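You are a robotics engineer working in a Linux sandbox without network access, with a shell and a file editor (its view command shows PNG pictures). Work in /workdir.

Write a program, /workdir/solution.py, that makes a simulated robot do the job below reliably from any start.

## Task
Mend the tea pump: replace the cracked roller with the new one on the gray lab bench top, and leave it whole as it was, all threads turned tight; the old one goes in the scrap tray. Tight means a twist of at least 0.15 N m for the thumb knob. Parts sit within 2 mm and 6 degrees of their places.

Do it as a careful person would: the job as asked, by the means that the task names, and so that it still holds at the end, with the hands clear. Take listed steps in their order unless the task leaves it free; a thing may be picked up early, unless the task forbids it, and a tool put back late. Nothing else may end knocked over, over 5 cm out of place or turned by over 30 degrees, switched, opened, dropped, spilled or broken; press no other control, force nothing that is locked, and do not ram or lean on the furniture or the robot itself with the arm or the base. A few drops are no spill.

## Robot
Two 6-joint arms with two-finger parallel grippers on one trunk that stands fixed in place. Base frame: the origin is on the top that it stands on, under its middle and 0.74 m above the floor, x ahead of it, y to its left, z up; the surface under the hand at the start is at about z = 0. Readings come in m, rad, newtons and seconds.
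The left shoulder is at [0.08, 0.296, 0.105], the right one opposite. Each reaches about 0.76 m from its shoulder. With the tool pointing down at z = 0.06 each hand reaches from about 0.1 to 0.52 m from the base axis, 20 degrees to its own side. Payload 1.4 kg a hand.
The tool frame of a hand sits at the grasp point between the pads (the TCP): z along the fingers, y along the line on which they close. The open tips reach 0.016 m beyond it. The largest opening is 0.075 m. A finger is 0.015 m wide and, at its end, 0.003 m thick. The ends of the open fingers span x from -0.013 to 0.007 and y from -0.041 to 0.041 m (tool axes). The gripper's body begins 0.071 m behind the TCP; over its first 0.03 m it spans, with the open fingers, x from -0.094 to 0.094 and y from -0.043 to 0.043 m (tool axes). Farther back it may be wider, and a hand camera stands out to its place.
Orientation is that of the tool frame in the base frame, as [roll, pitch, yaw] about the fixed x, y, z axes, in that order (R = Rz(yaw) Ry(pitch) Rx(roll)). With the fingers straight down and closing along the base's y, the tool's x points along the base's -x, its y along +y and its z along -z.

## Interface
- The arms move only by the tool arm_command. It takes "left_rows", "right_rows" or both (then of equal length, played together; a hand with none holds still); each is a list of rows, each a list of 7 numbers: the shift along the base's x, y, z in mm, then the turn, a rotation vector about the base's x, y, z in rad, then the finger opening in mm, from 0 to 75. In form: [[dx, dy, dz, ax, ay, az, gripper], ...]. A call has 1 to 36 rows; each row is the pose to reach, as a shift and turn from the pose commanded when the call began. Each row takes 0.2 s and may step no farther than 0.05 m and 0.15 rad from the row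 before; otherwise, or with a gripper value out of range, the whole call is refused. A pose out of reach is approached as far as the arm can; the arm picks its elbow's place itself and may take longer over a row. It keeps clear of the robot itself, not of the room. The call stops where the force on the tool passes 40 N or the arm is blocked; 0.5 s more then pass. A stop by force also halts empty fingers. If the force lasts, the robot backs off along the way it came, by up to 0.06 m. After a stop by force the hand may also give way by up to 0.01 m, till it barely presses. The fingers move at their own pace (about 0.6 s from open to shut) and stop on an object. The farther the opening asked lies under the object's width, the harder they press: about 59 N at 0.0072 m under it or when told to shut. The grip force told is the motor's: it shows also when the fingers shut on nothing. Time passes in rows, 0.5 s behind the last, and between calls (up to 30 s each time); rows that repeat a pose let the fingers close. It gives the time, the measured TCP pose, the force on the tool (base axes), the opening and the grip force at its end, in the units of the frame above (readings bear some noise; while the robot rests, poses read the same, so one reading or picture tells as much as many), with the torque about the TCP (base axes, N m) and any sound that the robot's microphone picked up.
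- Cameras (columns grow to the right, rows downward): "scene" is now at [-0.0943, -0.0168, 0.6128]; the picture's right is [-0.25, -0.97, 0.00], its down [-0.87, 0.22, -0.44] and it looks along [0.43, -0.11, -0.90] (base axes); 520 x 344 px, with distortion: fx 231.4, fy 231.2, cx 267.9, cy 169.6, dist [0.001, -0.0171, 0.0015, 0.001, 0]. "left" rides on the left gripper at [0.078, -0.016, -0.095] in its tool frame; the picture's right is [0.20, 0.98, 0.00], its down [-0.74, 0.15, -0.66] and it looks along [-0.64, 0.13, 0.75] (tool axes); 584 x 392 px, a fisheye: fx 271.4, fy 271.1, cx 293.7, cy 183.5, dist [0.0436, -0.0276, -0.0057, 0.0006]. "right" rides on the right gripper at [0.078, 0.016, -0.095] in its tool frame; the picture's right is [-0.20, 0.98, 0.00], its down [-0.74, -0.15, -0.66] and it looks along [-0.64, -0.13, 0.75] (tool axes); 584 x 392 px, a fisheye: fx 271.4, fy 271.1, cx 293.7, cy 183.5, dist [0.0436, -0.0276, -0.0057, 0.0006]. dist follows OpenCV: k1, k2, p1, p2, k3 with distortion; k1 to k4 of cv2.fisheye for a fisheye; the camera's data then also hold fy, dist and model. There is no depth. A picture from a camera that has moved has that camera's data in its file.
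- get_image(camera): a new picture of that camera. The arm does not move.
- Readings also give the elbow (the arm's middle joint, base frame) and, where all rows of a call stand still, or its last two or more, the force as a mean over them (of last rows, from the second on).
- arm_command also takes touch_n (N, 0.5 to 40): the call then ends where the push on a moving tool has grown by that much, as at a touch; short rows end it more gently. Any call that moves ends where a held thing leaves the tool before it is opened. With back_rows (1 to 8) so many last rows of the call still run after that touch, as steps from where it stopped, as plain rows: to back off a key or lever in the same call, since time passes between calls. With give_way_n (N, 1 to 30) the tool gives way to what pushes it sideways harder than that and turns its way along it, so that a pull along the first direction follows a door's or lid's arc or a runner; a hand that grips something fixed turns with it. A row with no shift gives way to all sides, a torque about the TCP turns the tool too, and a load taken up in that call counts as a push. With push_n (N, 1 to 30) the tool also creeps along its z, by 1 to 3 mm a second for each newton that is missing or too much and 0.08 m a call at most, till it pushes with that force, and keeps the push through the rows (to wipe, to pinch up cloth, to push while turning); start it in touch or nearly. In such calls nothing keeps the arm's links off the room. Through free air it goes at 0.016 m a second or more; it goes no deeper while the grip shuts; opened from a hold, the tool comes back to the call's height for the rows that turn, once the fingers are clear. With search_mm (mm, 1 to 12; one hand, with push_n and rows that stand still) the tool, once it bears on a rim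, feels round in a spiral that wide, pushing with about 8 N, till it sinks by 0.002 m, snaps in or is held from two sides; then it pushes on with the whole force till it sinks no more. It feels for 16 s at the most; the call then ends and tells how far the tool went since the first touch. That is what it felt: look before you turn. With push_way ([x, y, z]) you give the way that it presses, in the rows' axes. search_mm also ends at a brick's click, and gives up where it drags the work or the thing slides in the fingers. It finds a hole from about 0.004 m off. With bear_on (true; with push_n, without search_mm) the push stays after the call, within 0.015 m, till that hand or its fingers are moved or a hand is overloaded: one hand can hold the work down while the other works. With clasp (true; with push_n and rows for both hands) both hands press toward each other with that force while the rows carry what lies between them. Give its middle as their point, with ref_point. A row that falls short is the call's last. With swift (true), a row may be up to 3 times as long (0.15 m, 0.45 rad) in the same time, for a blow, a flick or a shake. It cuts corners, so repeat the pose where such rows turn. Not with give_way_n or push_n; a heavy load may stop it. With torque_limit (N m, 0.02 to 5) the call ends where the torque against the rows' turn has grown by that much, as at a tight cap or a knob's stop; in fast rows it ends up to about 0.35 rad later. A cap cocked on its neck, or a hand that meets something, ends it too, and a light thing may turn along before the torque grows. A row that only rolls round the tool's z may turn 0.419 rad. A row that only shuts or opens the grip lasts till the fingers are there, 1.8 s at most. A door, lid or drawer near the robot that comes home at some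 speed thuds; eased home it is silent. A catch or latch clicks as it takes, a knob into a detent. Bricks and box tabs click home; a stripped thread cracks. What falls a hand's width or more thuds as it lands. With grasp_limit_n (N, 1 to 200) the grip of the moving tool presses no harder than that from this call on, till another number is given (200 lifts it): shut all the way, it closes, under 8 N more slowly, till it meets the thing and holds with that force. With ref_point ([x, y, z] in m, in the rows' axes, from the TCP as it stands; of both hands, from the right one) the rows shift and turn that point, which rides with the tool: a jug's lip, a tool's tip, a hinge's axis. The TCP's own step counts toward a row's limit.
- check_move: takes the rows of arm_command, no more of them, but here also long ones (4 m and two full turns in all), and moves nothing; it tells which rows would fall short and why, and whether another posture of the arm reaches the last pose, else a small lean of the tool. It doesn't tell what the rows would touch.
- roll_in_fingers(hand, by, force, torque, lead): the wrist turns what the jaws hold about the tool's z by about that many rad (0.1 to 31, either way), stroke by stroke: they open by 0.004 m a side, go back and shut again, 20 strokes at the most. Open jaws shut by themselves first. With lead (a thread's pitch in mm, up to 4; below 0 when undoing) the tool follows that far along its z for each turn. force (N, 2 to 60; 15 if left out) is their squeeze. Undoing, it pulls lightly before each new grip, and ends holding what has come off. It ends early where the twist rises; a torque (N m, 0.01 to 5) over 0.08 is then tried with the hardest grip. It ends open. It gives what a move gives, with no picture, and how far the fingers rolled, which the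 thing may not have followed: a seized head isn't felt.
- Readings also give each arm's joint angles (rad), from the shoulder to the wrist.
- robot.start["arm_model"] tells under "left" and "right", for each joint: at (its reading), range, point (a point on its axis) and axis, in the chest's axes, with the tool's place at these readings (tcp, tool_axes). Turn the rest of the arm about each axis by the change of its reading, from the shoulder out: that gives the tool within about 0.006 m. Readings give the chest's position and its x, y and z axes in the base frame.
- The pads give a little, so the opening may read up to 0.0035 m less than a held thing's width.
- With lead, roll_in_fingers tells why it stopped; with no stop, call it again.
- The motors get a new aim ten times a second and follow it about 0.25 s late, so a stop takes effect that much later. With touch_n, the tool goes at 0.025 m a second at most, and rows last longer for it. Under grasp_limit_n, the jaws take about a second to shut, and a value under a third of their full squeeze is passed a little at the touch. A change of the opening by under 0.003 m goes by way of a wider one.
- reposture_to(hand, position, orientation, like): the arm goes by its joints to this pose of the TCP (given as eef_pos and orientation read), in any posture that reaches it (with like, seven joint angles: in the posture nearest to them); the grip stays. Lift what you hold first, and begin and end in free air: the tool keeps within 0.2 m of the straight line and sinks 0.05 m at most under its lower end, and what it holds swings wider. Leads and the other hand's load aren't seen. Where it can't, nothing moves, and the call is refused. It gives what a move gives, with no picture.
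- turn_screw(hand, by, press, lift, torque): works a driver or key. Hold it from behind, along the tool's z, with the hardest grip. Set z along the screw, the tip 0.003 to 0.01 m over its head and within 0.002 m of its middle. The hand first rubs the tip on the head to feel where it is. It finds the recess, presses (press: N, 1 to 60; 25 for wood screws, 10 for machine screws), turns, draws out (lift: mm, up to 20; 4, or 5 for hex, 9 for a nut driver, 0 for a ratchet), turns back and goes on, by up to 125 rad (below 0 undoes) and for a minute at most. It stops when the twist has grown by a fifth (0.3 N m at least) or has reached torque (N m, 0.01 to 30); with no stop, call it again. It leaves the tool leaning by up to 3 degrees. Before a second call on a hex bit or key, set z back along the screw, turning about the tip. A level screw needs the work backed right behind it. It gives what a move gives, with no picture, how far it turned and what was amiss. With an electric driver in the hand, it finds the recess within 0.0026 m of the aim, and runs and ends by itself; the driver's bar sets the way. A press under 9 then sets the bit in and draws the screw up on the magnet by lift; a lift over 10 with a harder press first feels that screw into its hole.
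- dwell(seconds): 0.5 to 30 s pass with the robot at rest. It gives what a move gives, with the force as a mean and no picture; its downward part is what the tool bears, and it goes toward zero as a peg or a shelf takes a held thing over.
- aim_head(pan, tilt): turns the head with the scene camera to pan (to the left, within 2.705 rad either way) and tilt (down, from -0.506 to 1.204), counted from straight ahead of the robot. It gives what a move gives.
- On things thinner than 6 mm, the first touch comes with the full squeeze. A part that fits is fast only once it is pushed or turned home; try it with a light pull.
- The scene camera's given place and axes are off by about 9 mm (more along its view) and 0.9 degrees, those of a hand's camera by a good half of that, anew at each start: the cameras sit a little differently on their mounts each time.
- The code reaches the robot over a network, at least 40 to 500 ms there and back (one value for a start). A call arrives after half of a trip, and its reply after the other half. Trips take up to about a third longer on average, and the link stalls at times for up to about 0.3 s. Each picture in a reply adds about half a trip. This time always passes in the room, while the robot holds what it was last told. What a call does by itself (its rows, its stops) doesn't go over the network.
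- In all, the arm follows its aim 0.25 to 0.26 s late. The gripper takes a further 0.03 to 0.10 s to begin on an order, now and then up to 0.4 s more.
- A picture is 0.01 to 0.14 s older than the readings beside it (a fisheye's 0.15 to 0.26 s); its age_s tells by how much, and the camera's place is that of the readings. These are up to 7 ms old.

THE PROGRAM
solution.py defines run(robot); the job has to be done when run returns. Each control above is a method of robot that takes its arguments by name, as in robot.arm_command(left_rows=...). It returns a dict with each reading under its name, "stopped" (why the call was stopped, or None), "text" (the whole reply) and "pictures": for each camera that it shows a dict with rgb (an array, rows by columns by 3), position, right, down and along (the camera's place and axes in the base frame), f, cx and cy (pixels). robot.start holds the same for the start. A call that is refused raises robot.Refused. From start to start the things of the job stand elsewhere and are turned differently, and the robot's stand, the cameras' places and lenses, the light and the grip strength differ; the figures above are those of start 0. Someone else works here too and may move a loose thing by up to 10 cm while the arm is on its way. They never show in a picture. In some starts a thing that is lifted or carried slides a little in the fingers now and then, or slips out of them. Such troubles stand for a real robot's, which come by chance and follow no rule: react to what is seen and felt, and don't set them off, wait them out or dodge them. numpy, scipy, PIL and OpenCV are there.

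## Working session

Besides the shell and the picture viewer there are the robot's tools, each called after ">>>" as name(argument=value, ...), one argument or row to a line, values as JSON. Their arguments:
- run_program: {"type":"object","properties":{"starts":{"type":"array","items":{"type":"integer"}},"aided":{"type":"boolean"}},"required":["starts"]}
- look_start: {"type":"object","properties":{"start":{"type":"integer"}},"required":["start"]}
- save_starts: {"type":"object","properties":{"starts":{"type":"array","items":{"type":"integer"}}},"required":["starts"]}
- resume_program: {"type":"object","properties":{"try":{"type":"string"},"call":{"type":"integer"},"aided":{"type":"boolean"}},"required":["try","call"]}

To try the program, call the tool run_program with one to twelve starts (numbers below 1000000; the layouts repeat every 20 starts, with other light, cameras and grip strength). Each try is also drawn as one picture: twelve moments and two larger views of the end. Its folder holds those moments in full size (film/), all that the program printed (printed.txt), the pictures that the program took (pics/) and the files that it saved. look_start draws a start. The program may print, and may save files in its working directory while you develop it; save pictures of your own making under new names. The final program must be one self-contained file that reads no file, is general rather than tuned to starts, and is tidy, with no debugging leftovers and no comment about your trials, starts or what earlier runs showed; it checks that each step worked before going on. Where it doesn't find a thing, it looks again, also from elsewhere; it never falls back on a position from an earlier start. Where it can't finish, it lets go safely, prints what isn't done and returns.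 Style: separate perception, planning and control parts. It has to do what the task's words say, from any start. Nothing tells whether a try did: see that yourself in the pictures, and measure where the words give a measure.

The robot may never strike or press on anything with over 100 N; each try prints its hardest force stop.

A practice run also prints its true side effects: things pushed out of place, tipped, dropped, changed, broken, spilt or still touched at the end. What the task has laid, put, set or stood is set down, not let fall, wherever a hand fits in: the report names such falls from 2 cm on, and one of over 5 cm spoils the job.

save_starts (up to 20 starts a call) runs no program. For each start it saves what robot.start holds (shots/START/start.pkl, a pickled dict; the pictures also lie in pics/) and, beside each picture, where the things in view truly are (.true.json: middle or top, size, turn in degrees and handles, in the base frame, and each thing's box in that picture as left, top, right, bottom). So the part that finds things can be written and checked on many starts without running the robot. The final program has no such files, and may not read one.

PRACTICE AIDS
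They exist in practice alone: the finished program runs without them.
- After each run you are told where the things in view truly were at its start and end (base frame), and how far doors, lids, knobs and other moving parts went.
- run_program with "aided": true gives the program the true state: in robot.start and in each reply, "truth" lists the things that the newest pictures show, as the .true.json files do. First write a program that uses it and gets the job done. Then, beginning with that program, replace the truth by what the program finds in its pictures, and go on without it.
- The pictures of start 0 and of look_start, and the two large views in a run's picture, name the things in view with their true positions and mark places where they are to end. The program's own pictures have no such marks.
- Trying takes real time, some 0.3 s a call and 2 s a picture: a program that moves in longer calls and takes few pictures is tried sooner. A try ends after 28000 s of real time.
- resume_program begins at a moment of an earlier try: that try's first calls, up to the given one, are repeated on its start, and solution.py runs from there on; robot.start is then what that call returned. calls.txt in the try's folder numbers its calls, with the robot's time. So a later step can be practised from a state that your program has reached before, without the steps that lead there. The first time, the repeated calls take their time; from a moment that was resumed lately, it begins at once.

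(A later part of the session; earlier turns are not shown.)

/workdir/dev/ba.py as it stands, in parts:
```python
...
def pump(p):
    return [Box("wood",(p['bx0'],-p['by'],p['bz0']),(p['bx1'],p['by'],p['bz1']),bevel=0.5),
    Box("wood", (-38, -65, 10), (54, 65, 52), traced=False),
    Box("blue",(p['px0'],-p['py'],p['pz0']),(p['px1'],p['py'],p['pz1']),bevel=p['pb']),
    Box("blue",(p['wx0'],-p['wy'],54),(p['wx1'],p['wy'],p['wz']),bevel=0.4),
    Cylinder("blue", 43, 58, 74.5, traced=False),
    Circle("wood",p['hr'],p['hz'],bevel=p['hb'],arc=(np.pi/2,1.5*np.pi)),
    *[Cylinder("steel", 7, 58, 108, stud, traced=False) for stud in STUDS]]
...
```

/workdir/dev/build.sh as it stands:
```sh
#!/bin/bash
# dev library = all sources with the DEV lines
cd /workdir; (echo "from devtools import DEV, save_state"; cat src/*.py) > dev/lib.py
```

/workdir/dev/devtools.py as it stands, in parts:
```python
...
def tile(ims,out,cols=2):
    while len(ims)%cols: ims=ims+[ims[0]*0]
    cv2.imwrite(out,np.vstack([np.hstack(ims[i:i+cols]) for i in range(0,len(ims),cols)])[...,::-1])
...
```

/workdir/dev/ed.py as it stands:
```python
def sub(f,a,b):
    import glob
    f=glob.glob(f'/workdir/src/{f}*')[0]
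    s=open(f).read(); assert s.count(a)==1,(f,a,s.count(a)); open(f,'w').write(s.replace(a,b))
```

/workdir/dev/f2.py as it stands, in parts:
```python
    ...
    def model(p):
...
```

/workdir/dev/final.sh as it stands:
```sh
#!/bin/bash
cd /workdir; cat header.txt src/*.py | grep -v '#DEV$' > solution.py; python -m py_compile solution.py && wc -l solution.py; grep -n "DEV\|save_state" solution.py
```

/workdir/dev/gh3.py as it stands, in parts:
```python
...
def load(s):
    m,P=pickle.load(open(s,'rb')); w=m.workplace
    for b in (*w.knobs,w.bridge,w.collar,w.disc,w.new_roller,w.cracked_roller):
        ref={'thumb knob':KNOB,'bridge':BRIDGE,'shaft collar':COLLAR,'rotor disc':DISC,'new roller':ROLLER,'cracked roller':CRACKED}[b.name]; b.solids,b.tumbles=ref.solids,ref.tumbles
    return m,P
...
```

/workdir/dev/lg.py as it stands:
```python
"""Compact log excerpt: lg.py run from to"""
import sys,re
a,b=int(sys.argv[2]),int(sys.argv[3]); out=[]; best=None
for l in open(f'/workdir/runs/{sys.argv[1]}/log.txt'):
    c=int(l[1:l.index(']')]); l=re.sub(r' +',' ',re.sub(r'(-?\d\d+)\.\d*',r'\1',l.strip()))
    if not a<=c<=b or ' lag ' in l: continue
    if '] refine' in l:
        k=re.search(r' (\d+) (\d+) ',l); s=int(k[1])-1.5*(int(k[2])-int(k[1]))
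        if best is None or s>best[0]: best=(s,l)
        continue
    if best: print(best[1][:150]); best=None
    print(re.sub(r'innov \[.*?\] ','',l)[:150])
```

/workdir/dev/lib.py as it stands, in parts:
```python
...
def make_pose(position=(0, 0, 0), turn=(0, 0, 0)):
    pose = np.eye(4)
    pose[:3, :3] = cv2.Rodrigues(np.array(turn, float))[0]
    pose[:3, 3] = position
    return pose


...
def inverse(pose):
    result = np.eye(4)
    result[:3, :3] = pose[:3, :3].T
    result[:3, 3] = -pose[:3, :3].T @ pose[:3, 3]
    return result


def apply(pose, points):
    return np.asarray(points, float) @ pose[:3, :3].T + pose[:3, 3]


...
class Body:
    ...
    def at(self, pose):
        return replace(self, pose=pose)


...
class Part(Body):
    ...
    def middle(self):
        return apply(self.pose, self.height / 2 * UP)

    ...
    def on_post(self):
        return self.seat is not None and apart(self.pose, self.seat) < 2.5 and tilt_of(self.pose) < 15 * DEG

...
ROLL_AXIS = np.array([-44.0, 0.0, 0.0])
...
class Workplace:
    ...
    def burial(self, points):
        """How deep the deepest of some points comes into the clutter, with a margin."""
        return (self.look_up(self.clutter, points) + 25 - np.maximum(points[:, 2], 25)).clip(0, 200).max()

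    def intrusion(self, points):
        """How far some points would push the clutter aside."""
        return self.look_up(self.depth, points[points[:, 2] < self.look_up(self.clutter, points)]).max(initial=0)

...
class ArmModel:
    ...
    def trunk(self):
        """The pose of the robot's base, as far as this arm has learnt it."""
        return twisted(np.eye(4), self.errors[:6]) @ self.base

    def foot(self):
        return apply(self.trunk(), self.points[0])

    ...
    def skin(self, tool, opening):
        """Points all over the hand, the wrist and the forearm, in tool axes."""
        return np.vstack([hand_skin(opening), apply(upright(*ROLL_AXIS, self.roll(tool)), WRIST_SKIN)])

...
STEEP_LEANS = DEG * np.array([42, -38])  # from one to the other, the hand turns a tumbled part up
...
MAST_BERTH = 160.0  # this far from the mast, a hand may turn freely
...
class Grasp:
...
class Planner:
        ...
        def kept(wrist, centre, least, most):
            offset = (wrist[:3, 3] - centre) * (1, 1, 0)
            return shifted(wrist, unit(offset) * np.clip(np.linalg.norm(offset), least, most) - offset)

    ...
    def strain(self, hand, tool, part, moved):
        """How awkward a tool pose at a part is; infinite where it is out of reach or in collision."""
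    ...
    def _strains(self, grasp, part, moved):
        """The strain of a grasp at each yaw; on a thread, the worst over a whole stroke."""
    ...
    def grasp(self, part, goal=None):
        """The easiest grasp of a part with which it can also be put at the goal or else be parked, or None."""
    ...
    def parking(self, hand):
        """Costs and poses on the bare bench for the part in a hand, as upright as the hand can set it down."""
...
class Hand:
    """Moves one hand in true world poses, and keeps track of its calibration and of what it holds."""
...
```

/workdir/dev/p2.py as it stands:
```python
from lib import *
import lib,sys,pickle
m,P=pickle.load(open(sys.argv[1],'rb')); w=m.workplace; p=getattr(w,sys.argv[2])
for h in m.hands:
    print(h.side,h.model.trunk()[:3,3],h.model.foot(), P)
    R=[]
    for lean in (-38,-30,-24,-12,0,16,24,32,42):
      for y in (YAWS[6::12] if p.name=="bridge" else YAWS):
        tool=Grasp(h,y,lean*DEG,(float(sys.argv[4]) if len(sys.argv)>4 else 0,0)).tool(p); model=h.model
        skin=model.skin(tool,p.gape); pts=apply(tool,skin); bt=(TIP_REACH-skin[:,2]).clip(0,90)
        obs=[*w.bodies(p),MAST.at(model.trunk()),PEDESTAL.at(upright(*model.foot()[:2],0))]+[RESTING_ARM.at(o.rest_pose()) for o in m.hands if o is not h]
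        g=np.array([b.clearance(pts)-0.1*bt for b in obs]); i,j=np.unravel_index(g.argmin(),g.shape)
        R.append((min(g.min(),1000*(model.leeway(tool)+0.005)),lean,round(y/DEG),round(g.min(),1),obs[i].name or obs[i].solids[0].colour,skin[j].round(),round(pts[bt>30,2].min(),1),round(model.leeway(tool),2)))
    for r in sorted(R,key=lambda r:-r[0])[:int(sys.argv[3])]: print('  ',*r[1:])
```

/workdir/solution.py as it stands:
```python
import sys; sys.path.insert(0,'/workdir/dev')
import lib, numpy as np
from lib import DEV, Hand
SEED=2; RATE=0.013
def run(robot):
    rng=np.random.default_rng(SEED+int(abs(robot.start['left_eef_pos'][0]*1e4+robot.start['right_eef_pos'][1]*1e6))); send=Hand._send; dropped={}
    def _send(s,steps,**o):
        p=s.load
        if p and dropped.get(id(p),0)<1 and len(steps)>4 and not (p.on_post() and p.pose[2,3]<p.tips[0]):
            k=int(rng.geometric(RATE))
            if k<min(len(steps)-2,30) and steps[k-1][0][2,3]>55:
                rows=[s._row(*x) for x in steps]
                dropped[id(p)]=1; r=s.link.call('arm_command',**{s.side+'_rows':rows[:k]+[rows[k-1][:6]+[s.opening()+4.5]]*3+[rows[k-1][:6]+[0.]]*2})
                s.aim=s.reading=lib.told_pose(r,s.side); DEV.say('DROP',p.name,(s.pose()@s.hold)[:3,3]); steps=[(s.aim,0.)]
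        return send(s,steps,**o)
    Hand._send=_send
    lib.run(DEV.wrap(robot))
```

View /tmp/a.png

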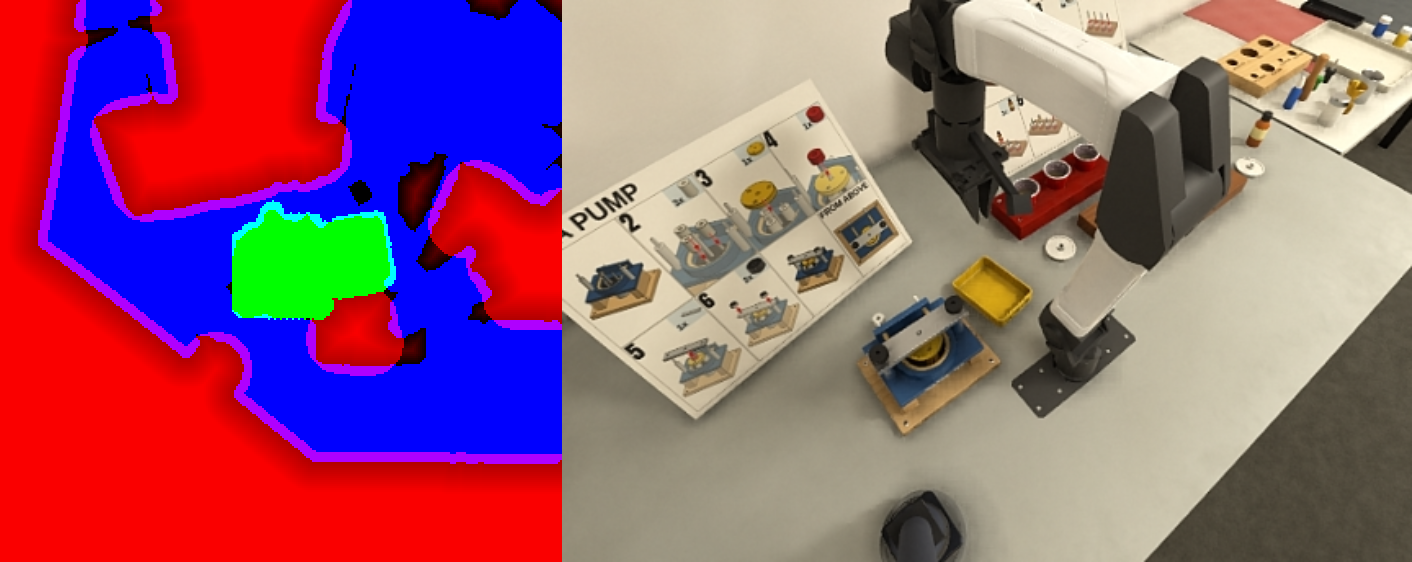

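```bash
cd /workdir/dev; python lg.py 033_start143 166 212 | cut -c1-140 | grep -v "settled\|check_move" | head -44; sed -i 's/p=getattr(w,sys.argv\[2\])/p=eval("w."+sys.argv[2])/' p2.py; python p2.py ../runs/033_start159/st/0576_mishap.pkl 'knobs[0]' 3; python - <<'E'
from devtools import *
import glob
f=lambda r,c:cv2.resize(cv2.imread([x for x in sorted(glob.glob(f'../runs/033_start{r}/ov/*')) if int(x[-8:-4])>=c][0]),(584,392))[...,::-1]
tile([f(143,168),f(143,171),f(143,173),f(143,204),f(159,574),f(152,438)],'/tmp/a.png')
E
```

```text
[166] MISHAP the rotor disc left the fingers
[170] look left 262 262 at [-21 33 172]
[170] refine rotor disc 14 14 1.0 [ 79 -122 6.59] 69 30 TRUE [-478 221 27] -3.0 90
[172] look left 170 247 at [-23 31 169]
[172] refine rotor disc 21 21 1.0 [ 75 -132 11] 85 34 TRUE [-478 221 27] -3.0 90
[174] look left 210 218 at [-22 32 169]
[174] refine rotor disc 26 32 0.71 [ 58 -47 91] 51 31 TRUE [-478 221 27] -3.0 90
[178] look right 169 173 at [ 62 -181 171]
[178] refine rotor disc 22 37 0.5 [ 157 -167 9.61] -39 31 unseen
[180] look right 153 165 at [ 79 -140 170]
[180] refine rotor disc 24 36 0.67 [ 152 -172 6.42] 5.46 38 unseen
[182] look right 247 303 at [ -59 -232 170]
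[182] refine rotor disc 19 29 0.66 [ 159 -130 6.89] -0.81 5.82 unseen
[184] look right 85 88 at [ 106 -165 170]
[184] refine rotor disc 23 36 0.64 [ 158 -135 9.13] -37 29 unseen
[186] look right 85 99 at [ 97 -139 170]
[186] refine rotor disc 20 30 0.67 [ 153 -172 7.96] -10 29 unseen
[189] look left 84 90 at [ 72 127 172]
[189] refine rotor disc 19 23 0.5 [ 97 -117 8.16] 74 38 unseen
[191] look left 198 200 at [ 74 128 170]
[191] refine rotor disc 39 45 0.0 [ 122 -110 8.02] 11 39 unseen
[193] look left 171 211 at [-104 106 168]
[193] refine rotor disc 25 25 1.0 [ 140 -127 26] 12 10 unseen
[195] look left 206 243 at [-105 107 170]
[195] refine rotor disc 21 29 0.7 [ 138 -124 15] 32 9.04 unseen
[198] look right 183 278 at [-105 -109 169 ]
[198] refine rotor disc 21 28 0.5 [ 72 -134 11] -20 39 TRUE [-478 221 27] -3.0 90
[200] look right 214 245 at [-106 -106 171 ]
[200] refine rotor disc 20 24 0.67 [ 72 -137 15] 2.7 31 unseen
[202] look right 202 212 at [ 84 -113 170]
[202] refine rotor disc 22 38 0.58 [ 153 -168 9.4 ] 11 30 unseen
[204] look right 70 72 at [ 85 -116 169]
[204] refine rotor disc 14 20 0.7 [ 152 -178 9.05] -58 25 unseen
[204] plan rotor disc ('right', 0, 32, (0, 0)) 11
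[206] look right 18 18 at [ 136 -128 99]
[206] refine rotor disc 26 34 0.73 [ 160 -174 7.23] 2.74 15 unseen
[206] MISHAP the rotor disc is not where it was
[210] look right 85 94 at [ 101 -143 168]
[210] refine rotor disc 23 36 0.64 [ 153 -169 9.84] 33 6.66 unseen
[212] look right 164 178 at [ 101 -144 168]
left [-289.26  -73.93   -0.3 ] [-229.52  226.35   63.75] [285.  75.   0.]
   -38 225 -3.3 pump [ 2. 21. 16.] 70.6 0.21
   32 30 -3.4 bridge [-36.  18. -18.] 91.0 0.73
   42 30 -3.6 arm [ 152.  124. -240.] 78.6 0.59
right [-285.99  -85.     -0.12] [-222.25 -384.03   64.03] [285.  75.   0.]
   0 195 -1.6 bridge [  6. -28. -18.] 96.0 -0.01
   -12 210 -2.2 pump [ 6. 21. 16.] 88.9 0.13
   0 210 -2.7 pump [ 6. 22. 10.] 96.0 0.05
```

View /tmp/a.png

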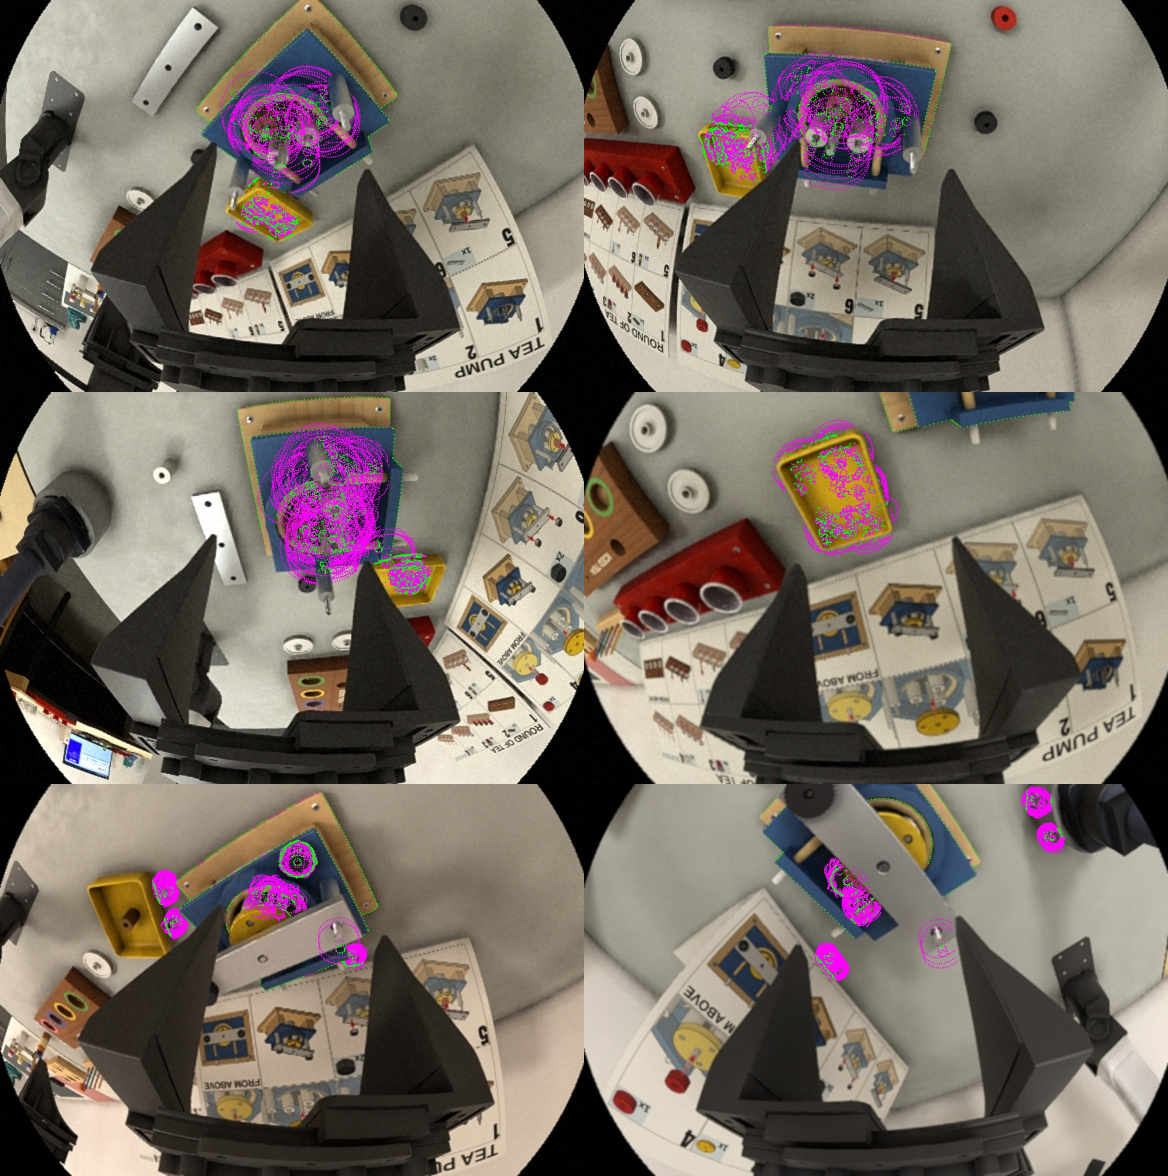

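```bash
cd /workdir/dev; python - <<'E'
from ed import sub
sub('50','''MAST_BERTH = 160.0  # this far from the mast, a hand may turn freely
''','''MAST_BERTH, FOOT_BERTH = 160.0, 175.0  # this far from the mast and from its arm's foot, a hand may turn freely
''')
sub('50','''            return [kept(wrist, model.trunk()[:3, 3], MAST_BERTH, np.inf) @ make_pose(-ROLL_AXIS) for wrist in wrists]
''','''            for centre, berth in ((model.foot(), FOOT_BERTH), (model.trunk()[:3, 3], MAST_BERTH)):
                wrists = [kept(wrist, centre, berth, np.inf) for wrist in wrists]
            return [wrist @ make_pose(-ROLL_AXIS) for wrist in wrists]
''')
sub('20','''        """The opening with which the fingers pass round it."""
        return self.width + 12
''','''        """The opening with which the fingers pass round it. There is less room where it has fallen onto the pump."""
        cramped = self.middle()[2] > 40 and not self.on_post()
        return self.width + (6 if cramped else 12)
''')
E
bash build.sh; python oor.py; python - <<'E'
from lib import *
import pickle
Hand.may_go=lambda s,g:True
m,P=pickle.load(open('../runs/033_start159/st/0576_mishap.pkl','rb')); m.planner.grasp(m.workplace.knobs[0])
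m,P=pickle.load(open('../runs/033_start142/st/0109_mishap.pkl','rb')); w=m.workplace; h=m.hands[1]; pl=m.planner; R=[]
print(h.model.foot(),h.model.trunk()[:3,3])
for cost,pose in list(pl.parking(h))[::2]:
    tool,placed=pose@inverse(h.hold),h.load.at(pose); s=pl.strain(h,tool,placed,h.load)
    if s<40:
        pts=apply(tool,h.model.skin(tool,36)); la=[min(pl._strains(Grasp(k,0.0,l),placed,h.load).min() for l in STEEP_LEANS) for k in m.hands]
        R.append((cost+s+min(la),cost,s,*la,w.burial(pts),w.intrusion(pts),*pose[:2,3],*tool[:3,2]))
R.sort(); print(len(R)); print(np.array(R[:12]).round(1))
E
```

```text
[-2.55 -1.51  0.06 -1.51  0.06 -2.03] [2.99 2.03 3.02 1.51 3.08 2.03]
155 379 left thumb knob [-123.48  445.29   58.55] [ 0.65  0.11 -0.75] [-1.5  -0.26  2.36  0.78  0.86 -1.19]
park left foot [-215.64  222.65] 50 bad [32, 33, 34, 35, 36, 37, 38, 39, 40, 41, 42, 43, 44, 45, 46]
    32 [-104.01  145.56  164.57] z [-0.12  0.21 -0.97] roll -0.3 j [ 0.77 -0.4   1.97  1.47  1.61 -0.23] miss [-0.19  0.06  0.26 -0.1  -0.3  -0.02]
    39 [-132.08   97.8   162.29] z [-0.09  0.46 -0.88] roll -0.23 j [ 1.15 -0.3   1.92  1.47  1.65 -0.17] miss [-0.32  0.08  0.34 -0.12 -0.47 -0.03]
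142 120 right thumb knob [ -21.59 -335.25  163.78] [-0.34 -0.28 -0.9 ] [-0.54 -0.13  1.93  1.48  2.   -0.53]
park right foot [-115.42 -171.96] 26 bad [4, 5, 6, 7, 8, 9, 10, 11, 12, 13, 14]
    4 [  -8.69 -263.74  165.93] z [-0.42 -0.19 -0.89] roll 0.25 j [-0.27 -0.39  2.02  1.46  1.86 -0.23] miss [-0.27 -0.11  0.33  0.08 -0.37  0.03]
    9 [  21.02 -138.    165.29] z [-0.51 -0.01 -0.86] roll -0.37 j [ 0.07 -0.37  1.96  1.47  1.48  0.33] miss [-0.42  0.21  0.37 -0.21 -0.54 -0.01]
152 234 right None [-115.24  -52.22  170.36] [-0.01  0.03 -1.  ] [ 1.75 -0.27  1.85  1.46  1.57 -0.76]
rest right foot [-110.57 -227.76] 34 bad []
152 477 right None [-173.51  -61.27  169.94] [-0.01  0.02 -1.  ] [ 1.74 -0.26  1.84  1.46  1.56  0.7 ]
rest right foot [-110.3  -226.85] 20 bad []
[0] plan thumb knob None inf
[-115.14 -171.82   63.94] [-177.64  127.56   -0.29]
96
[[  24.3   10.2    0.3    inf   13.8    0.     0.   -22.9 -336.     0.6   -0.    -0.8]
 [  24.3   10.2   13.8    inf    0.3  200.    72.1   -9.1 -336.    -0.6    0.    -0.8]
 [  26.5    6.7   19.4    inf    0.4  200.   139.7  102.   124.6   -0.5    0.3   -0.8]
 [  27.     9.8   14.7    inf    2.5  195.7   76.1  304.  -233.1   -0.    -0.6   -0.8]
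 [  27.     7.4   18.7    inf    0.9  200.   125.5   86.   188.6   -0.5    0.3   -0.8]
 [  27.2    8.8   17.3    inf    1.1  200.   112.1  272.  -201.1   -0.    -0.6   -0.8]
 [  27.3    8.9   17.7    inf    0.8  200.   113.8  288.  -201.1   -0.    -0.6   -0.8]
 [  27.3    9.6   16.1    inf    1.6  200.    94.1  288.  -217.1   -0.    -0.6   -0.8]
 [  27.4    9.8   15.7    inf    1.9  200.    92.1  272.  -217.1   -0.    -0.6   -0.8]
 [  27.6    9.6   16.5    inf    1.5  200.    96.   304.  -217.1   -0.    -0.6   -0.8]
 [  27.8   10.2   14.8    inf    2.8  193.9   80.   288.  -233.1   -0.    -0.6   -0.8]
 [  28.4    8.2   18.9    inf    1.2  200.   132.   272.  -185.1   -0.    -0.6   -0.8]]
```

```bash
cd /workdir/dev; python p2.py ../runs/033_start159/st/0576_mishap.pkl 'knobs[0]' 5; python lg.py 033_start159 572 576; python - <<'E'
import cv2,glob,pickle,numpy as np
r=pickle.load(open('/workdir/runs/033_start159/raw/0576.pkl','rb')); a=list(r['pictures'].values())[0]['rgb'][20:220,170:400]
r=pickle.load(open('/workdir/runs/033_start143/raw/0172.pkl','rb')); b=list(r['pictures'].values())[0]['rgb'][10:210,160:390]
cv2.imwrite('/tmp/a.png',cv2.resize(np.hstack([a,b]).astype(np.uint8)[...,::-1],None,fx=3,fy=3,interpolation=cv2.INTER_CUBIC))
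E
```

```text
left [-289.26  -73.93   -0.3 ] [-229.52  226.35   63.75] [285.  75.   0.]
   42 45 -1.6 pump [ -3. -18.  16.] 78.6 0.7
   -38 225 -2.7 pump [ 6. 18. 16.] 70.6 0.21
   42 60 -2.8 pump [ -3. -18.  16.] 78.6 0.55
   -38 240 -2.8 pump [ 2. 18. 12.] 70.6 0.55
   -24 225 -3.2 pump [ 6. 18. 16.] 80.8 0.08
right [-285.99  -85.     -0.12] [-222.25 -384.03   64.03] [285.  75.   0.]
   -12 210 -0.8 pump [ 6. 19. 10.] 88.9 0.13
   42 45 -1.6 pump [ -3. -18.  16.] 78.6 0.55
   0 210 -1.8 pump [ 6. 19.  6.] 96.0 0.05
   0 195 -2.4 bridge [  6. -27. -24.] 96.0 -0.01
   42 60 -2.8 pump [ -3. -18.  16.] 78.6 0.84
[572] MISHAP the thumb knob left the fingers
[576] look left 235 271 at [-33 50 169]
[576] refine thumb knob 64 68 0.0 [-34 47 67] 0.03 0.01 TRUE [-34 47 67] -56 0
[576] plan thumb knob None inf
[576] MISHAP no hand gets at the thumb knob
```

View /tmp/a.png

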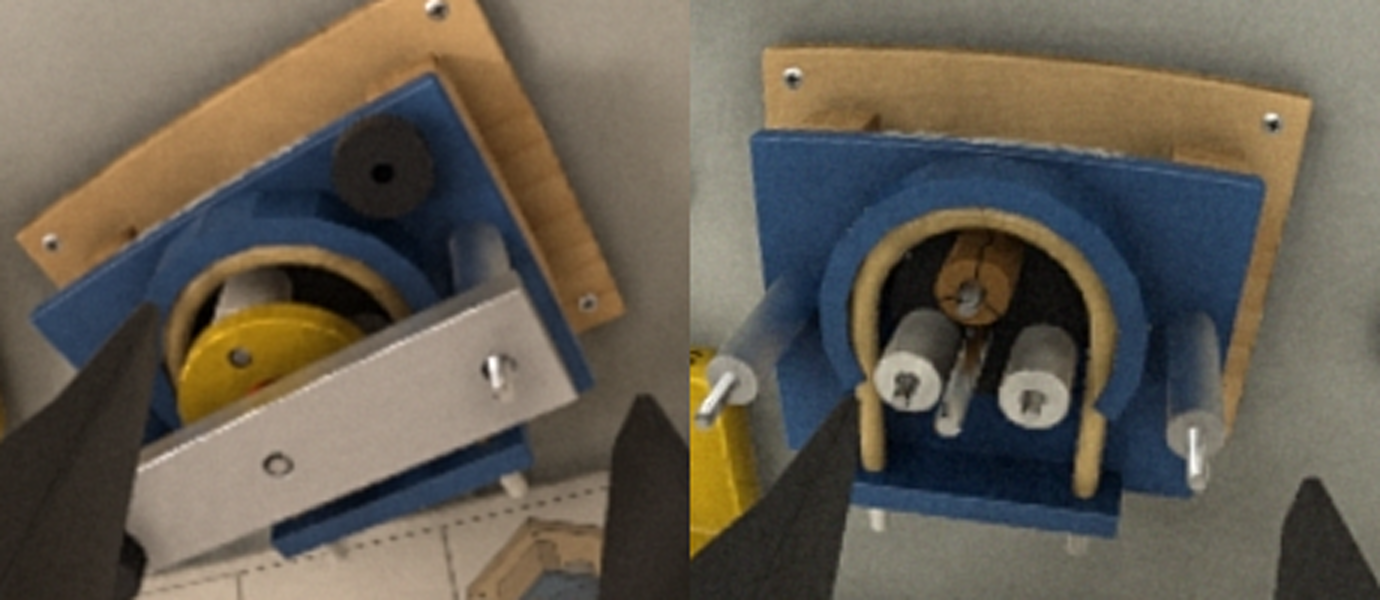

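```bash
cd /workdir && bash dev/final.sh && wc -l solution.py && awk 'length>120' solution.py | wc -l && python -m pyflakes solution.py 2>&1 | head; grep -n "DEV\|print(" solution.py | head -40
```

```text
2016 solution.py
1969:                print(f"Setback: {mishap}.")
2016:    print(f"Not done: {'; '.join(undone)}." if undone else "The pump is mended.")
```

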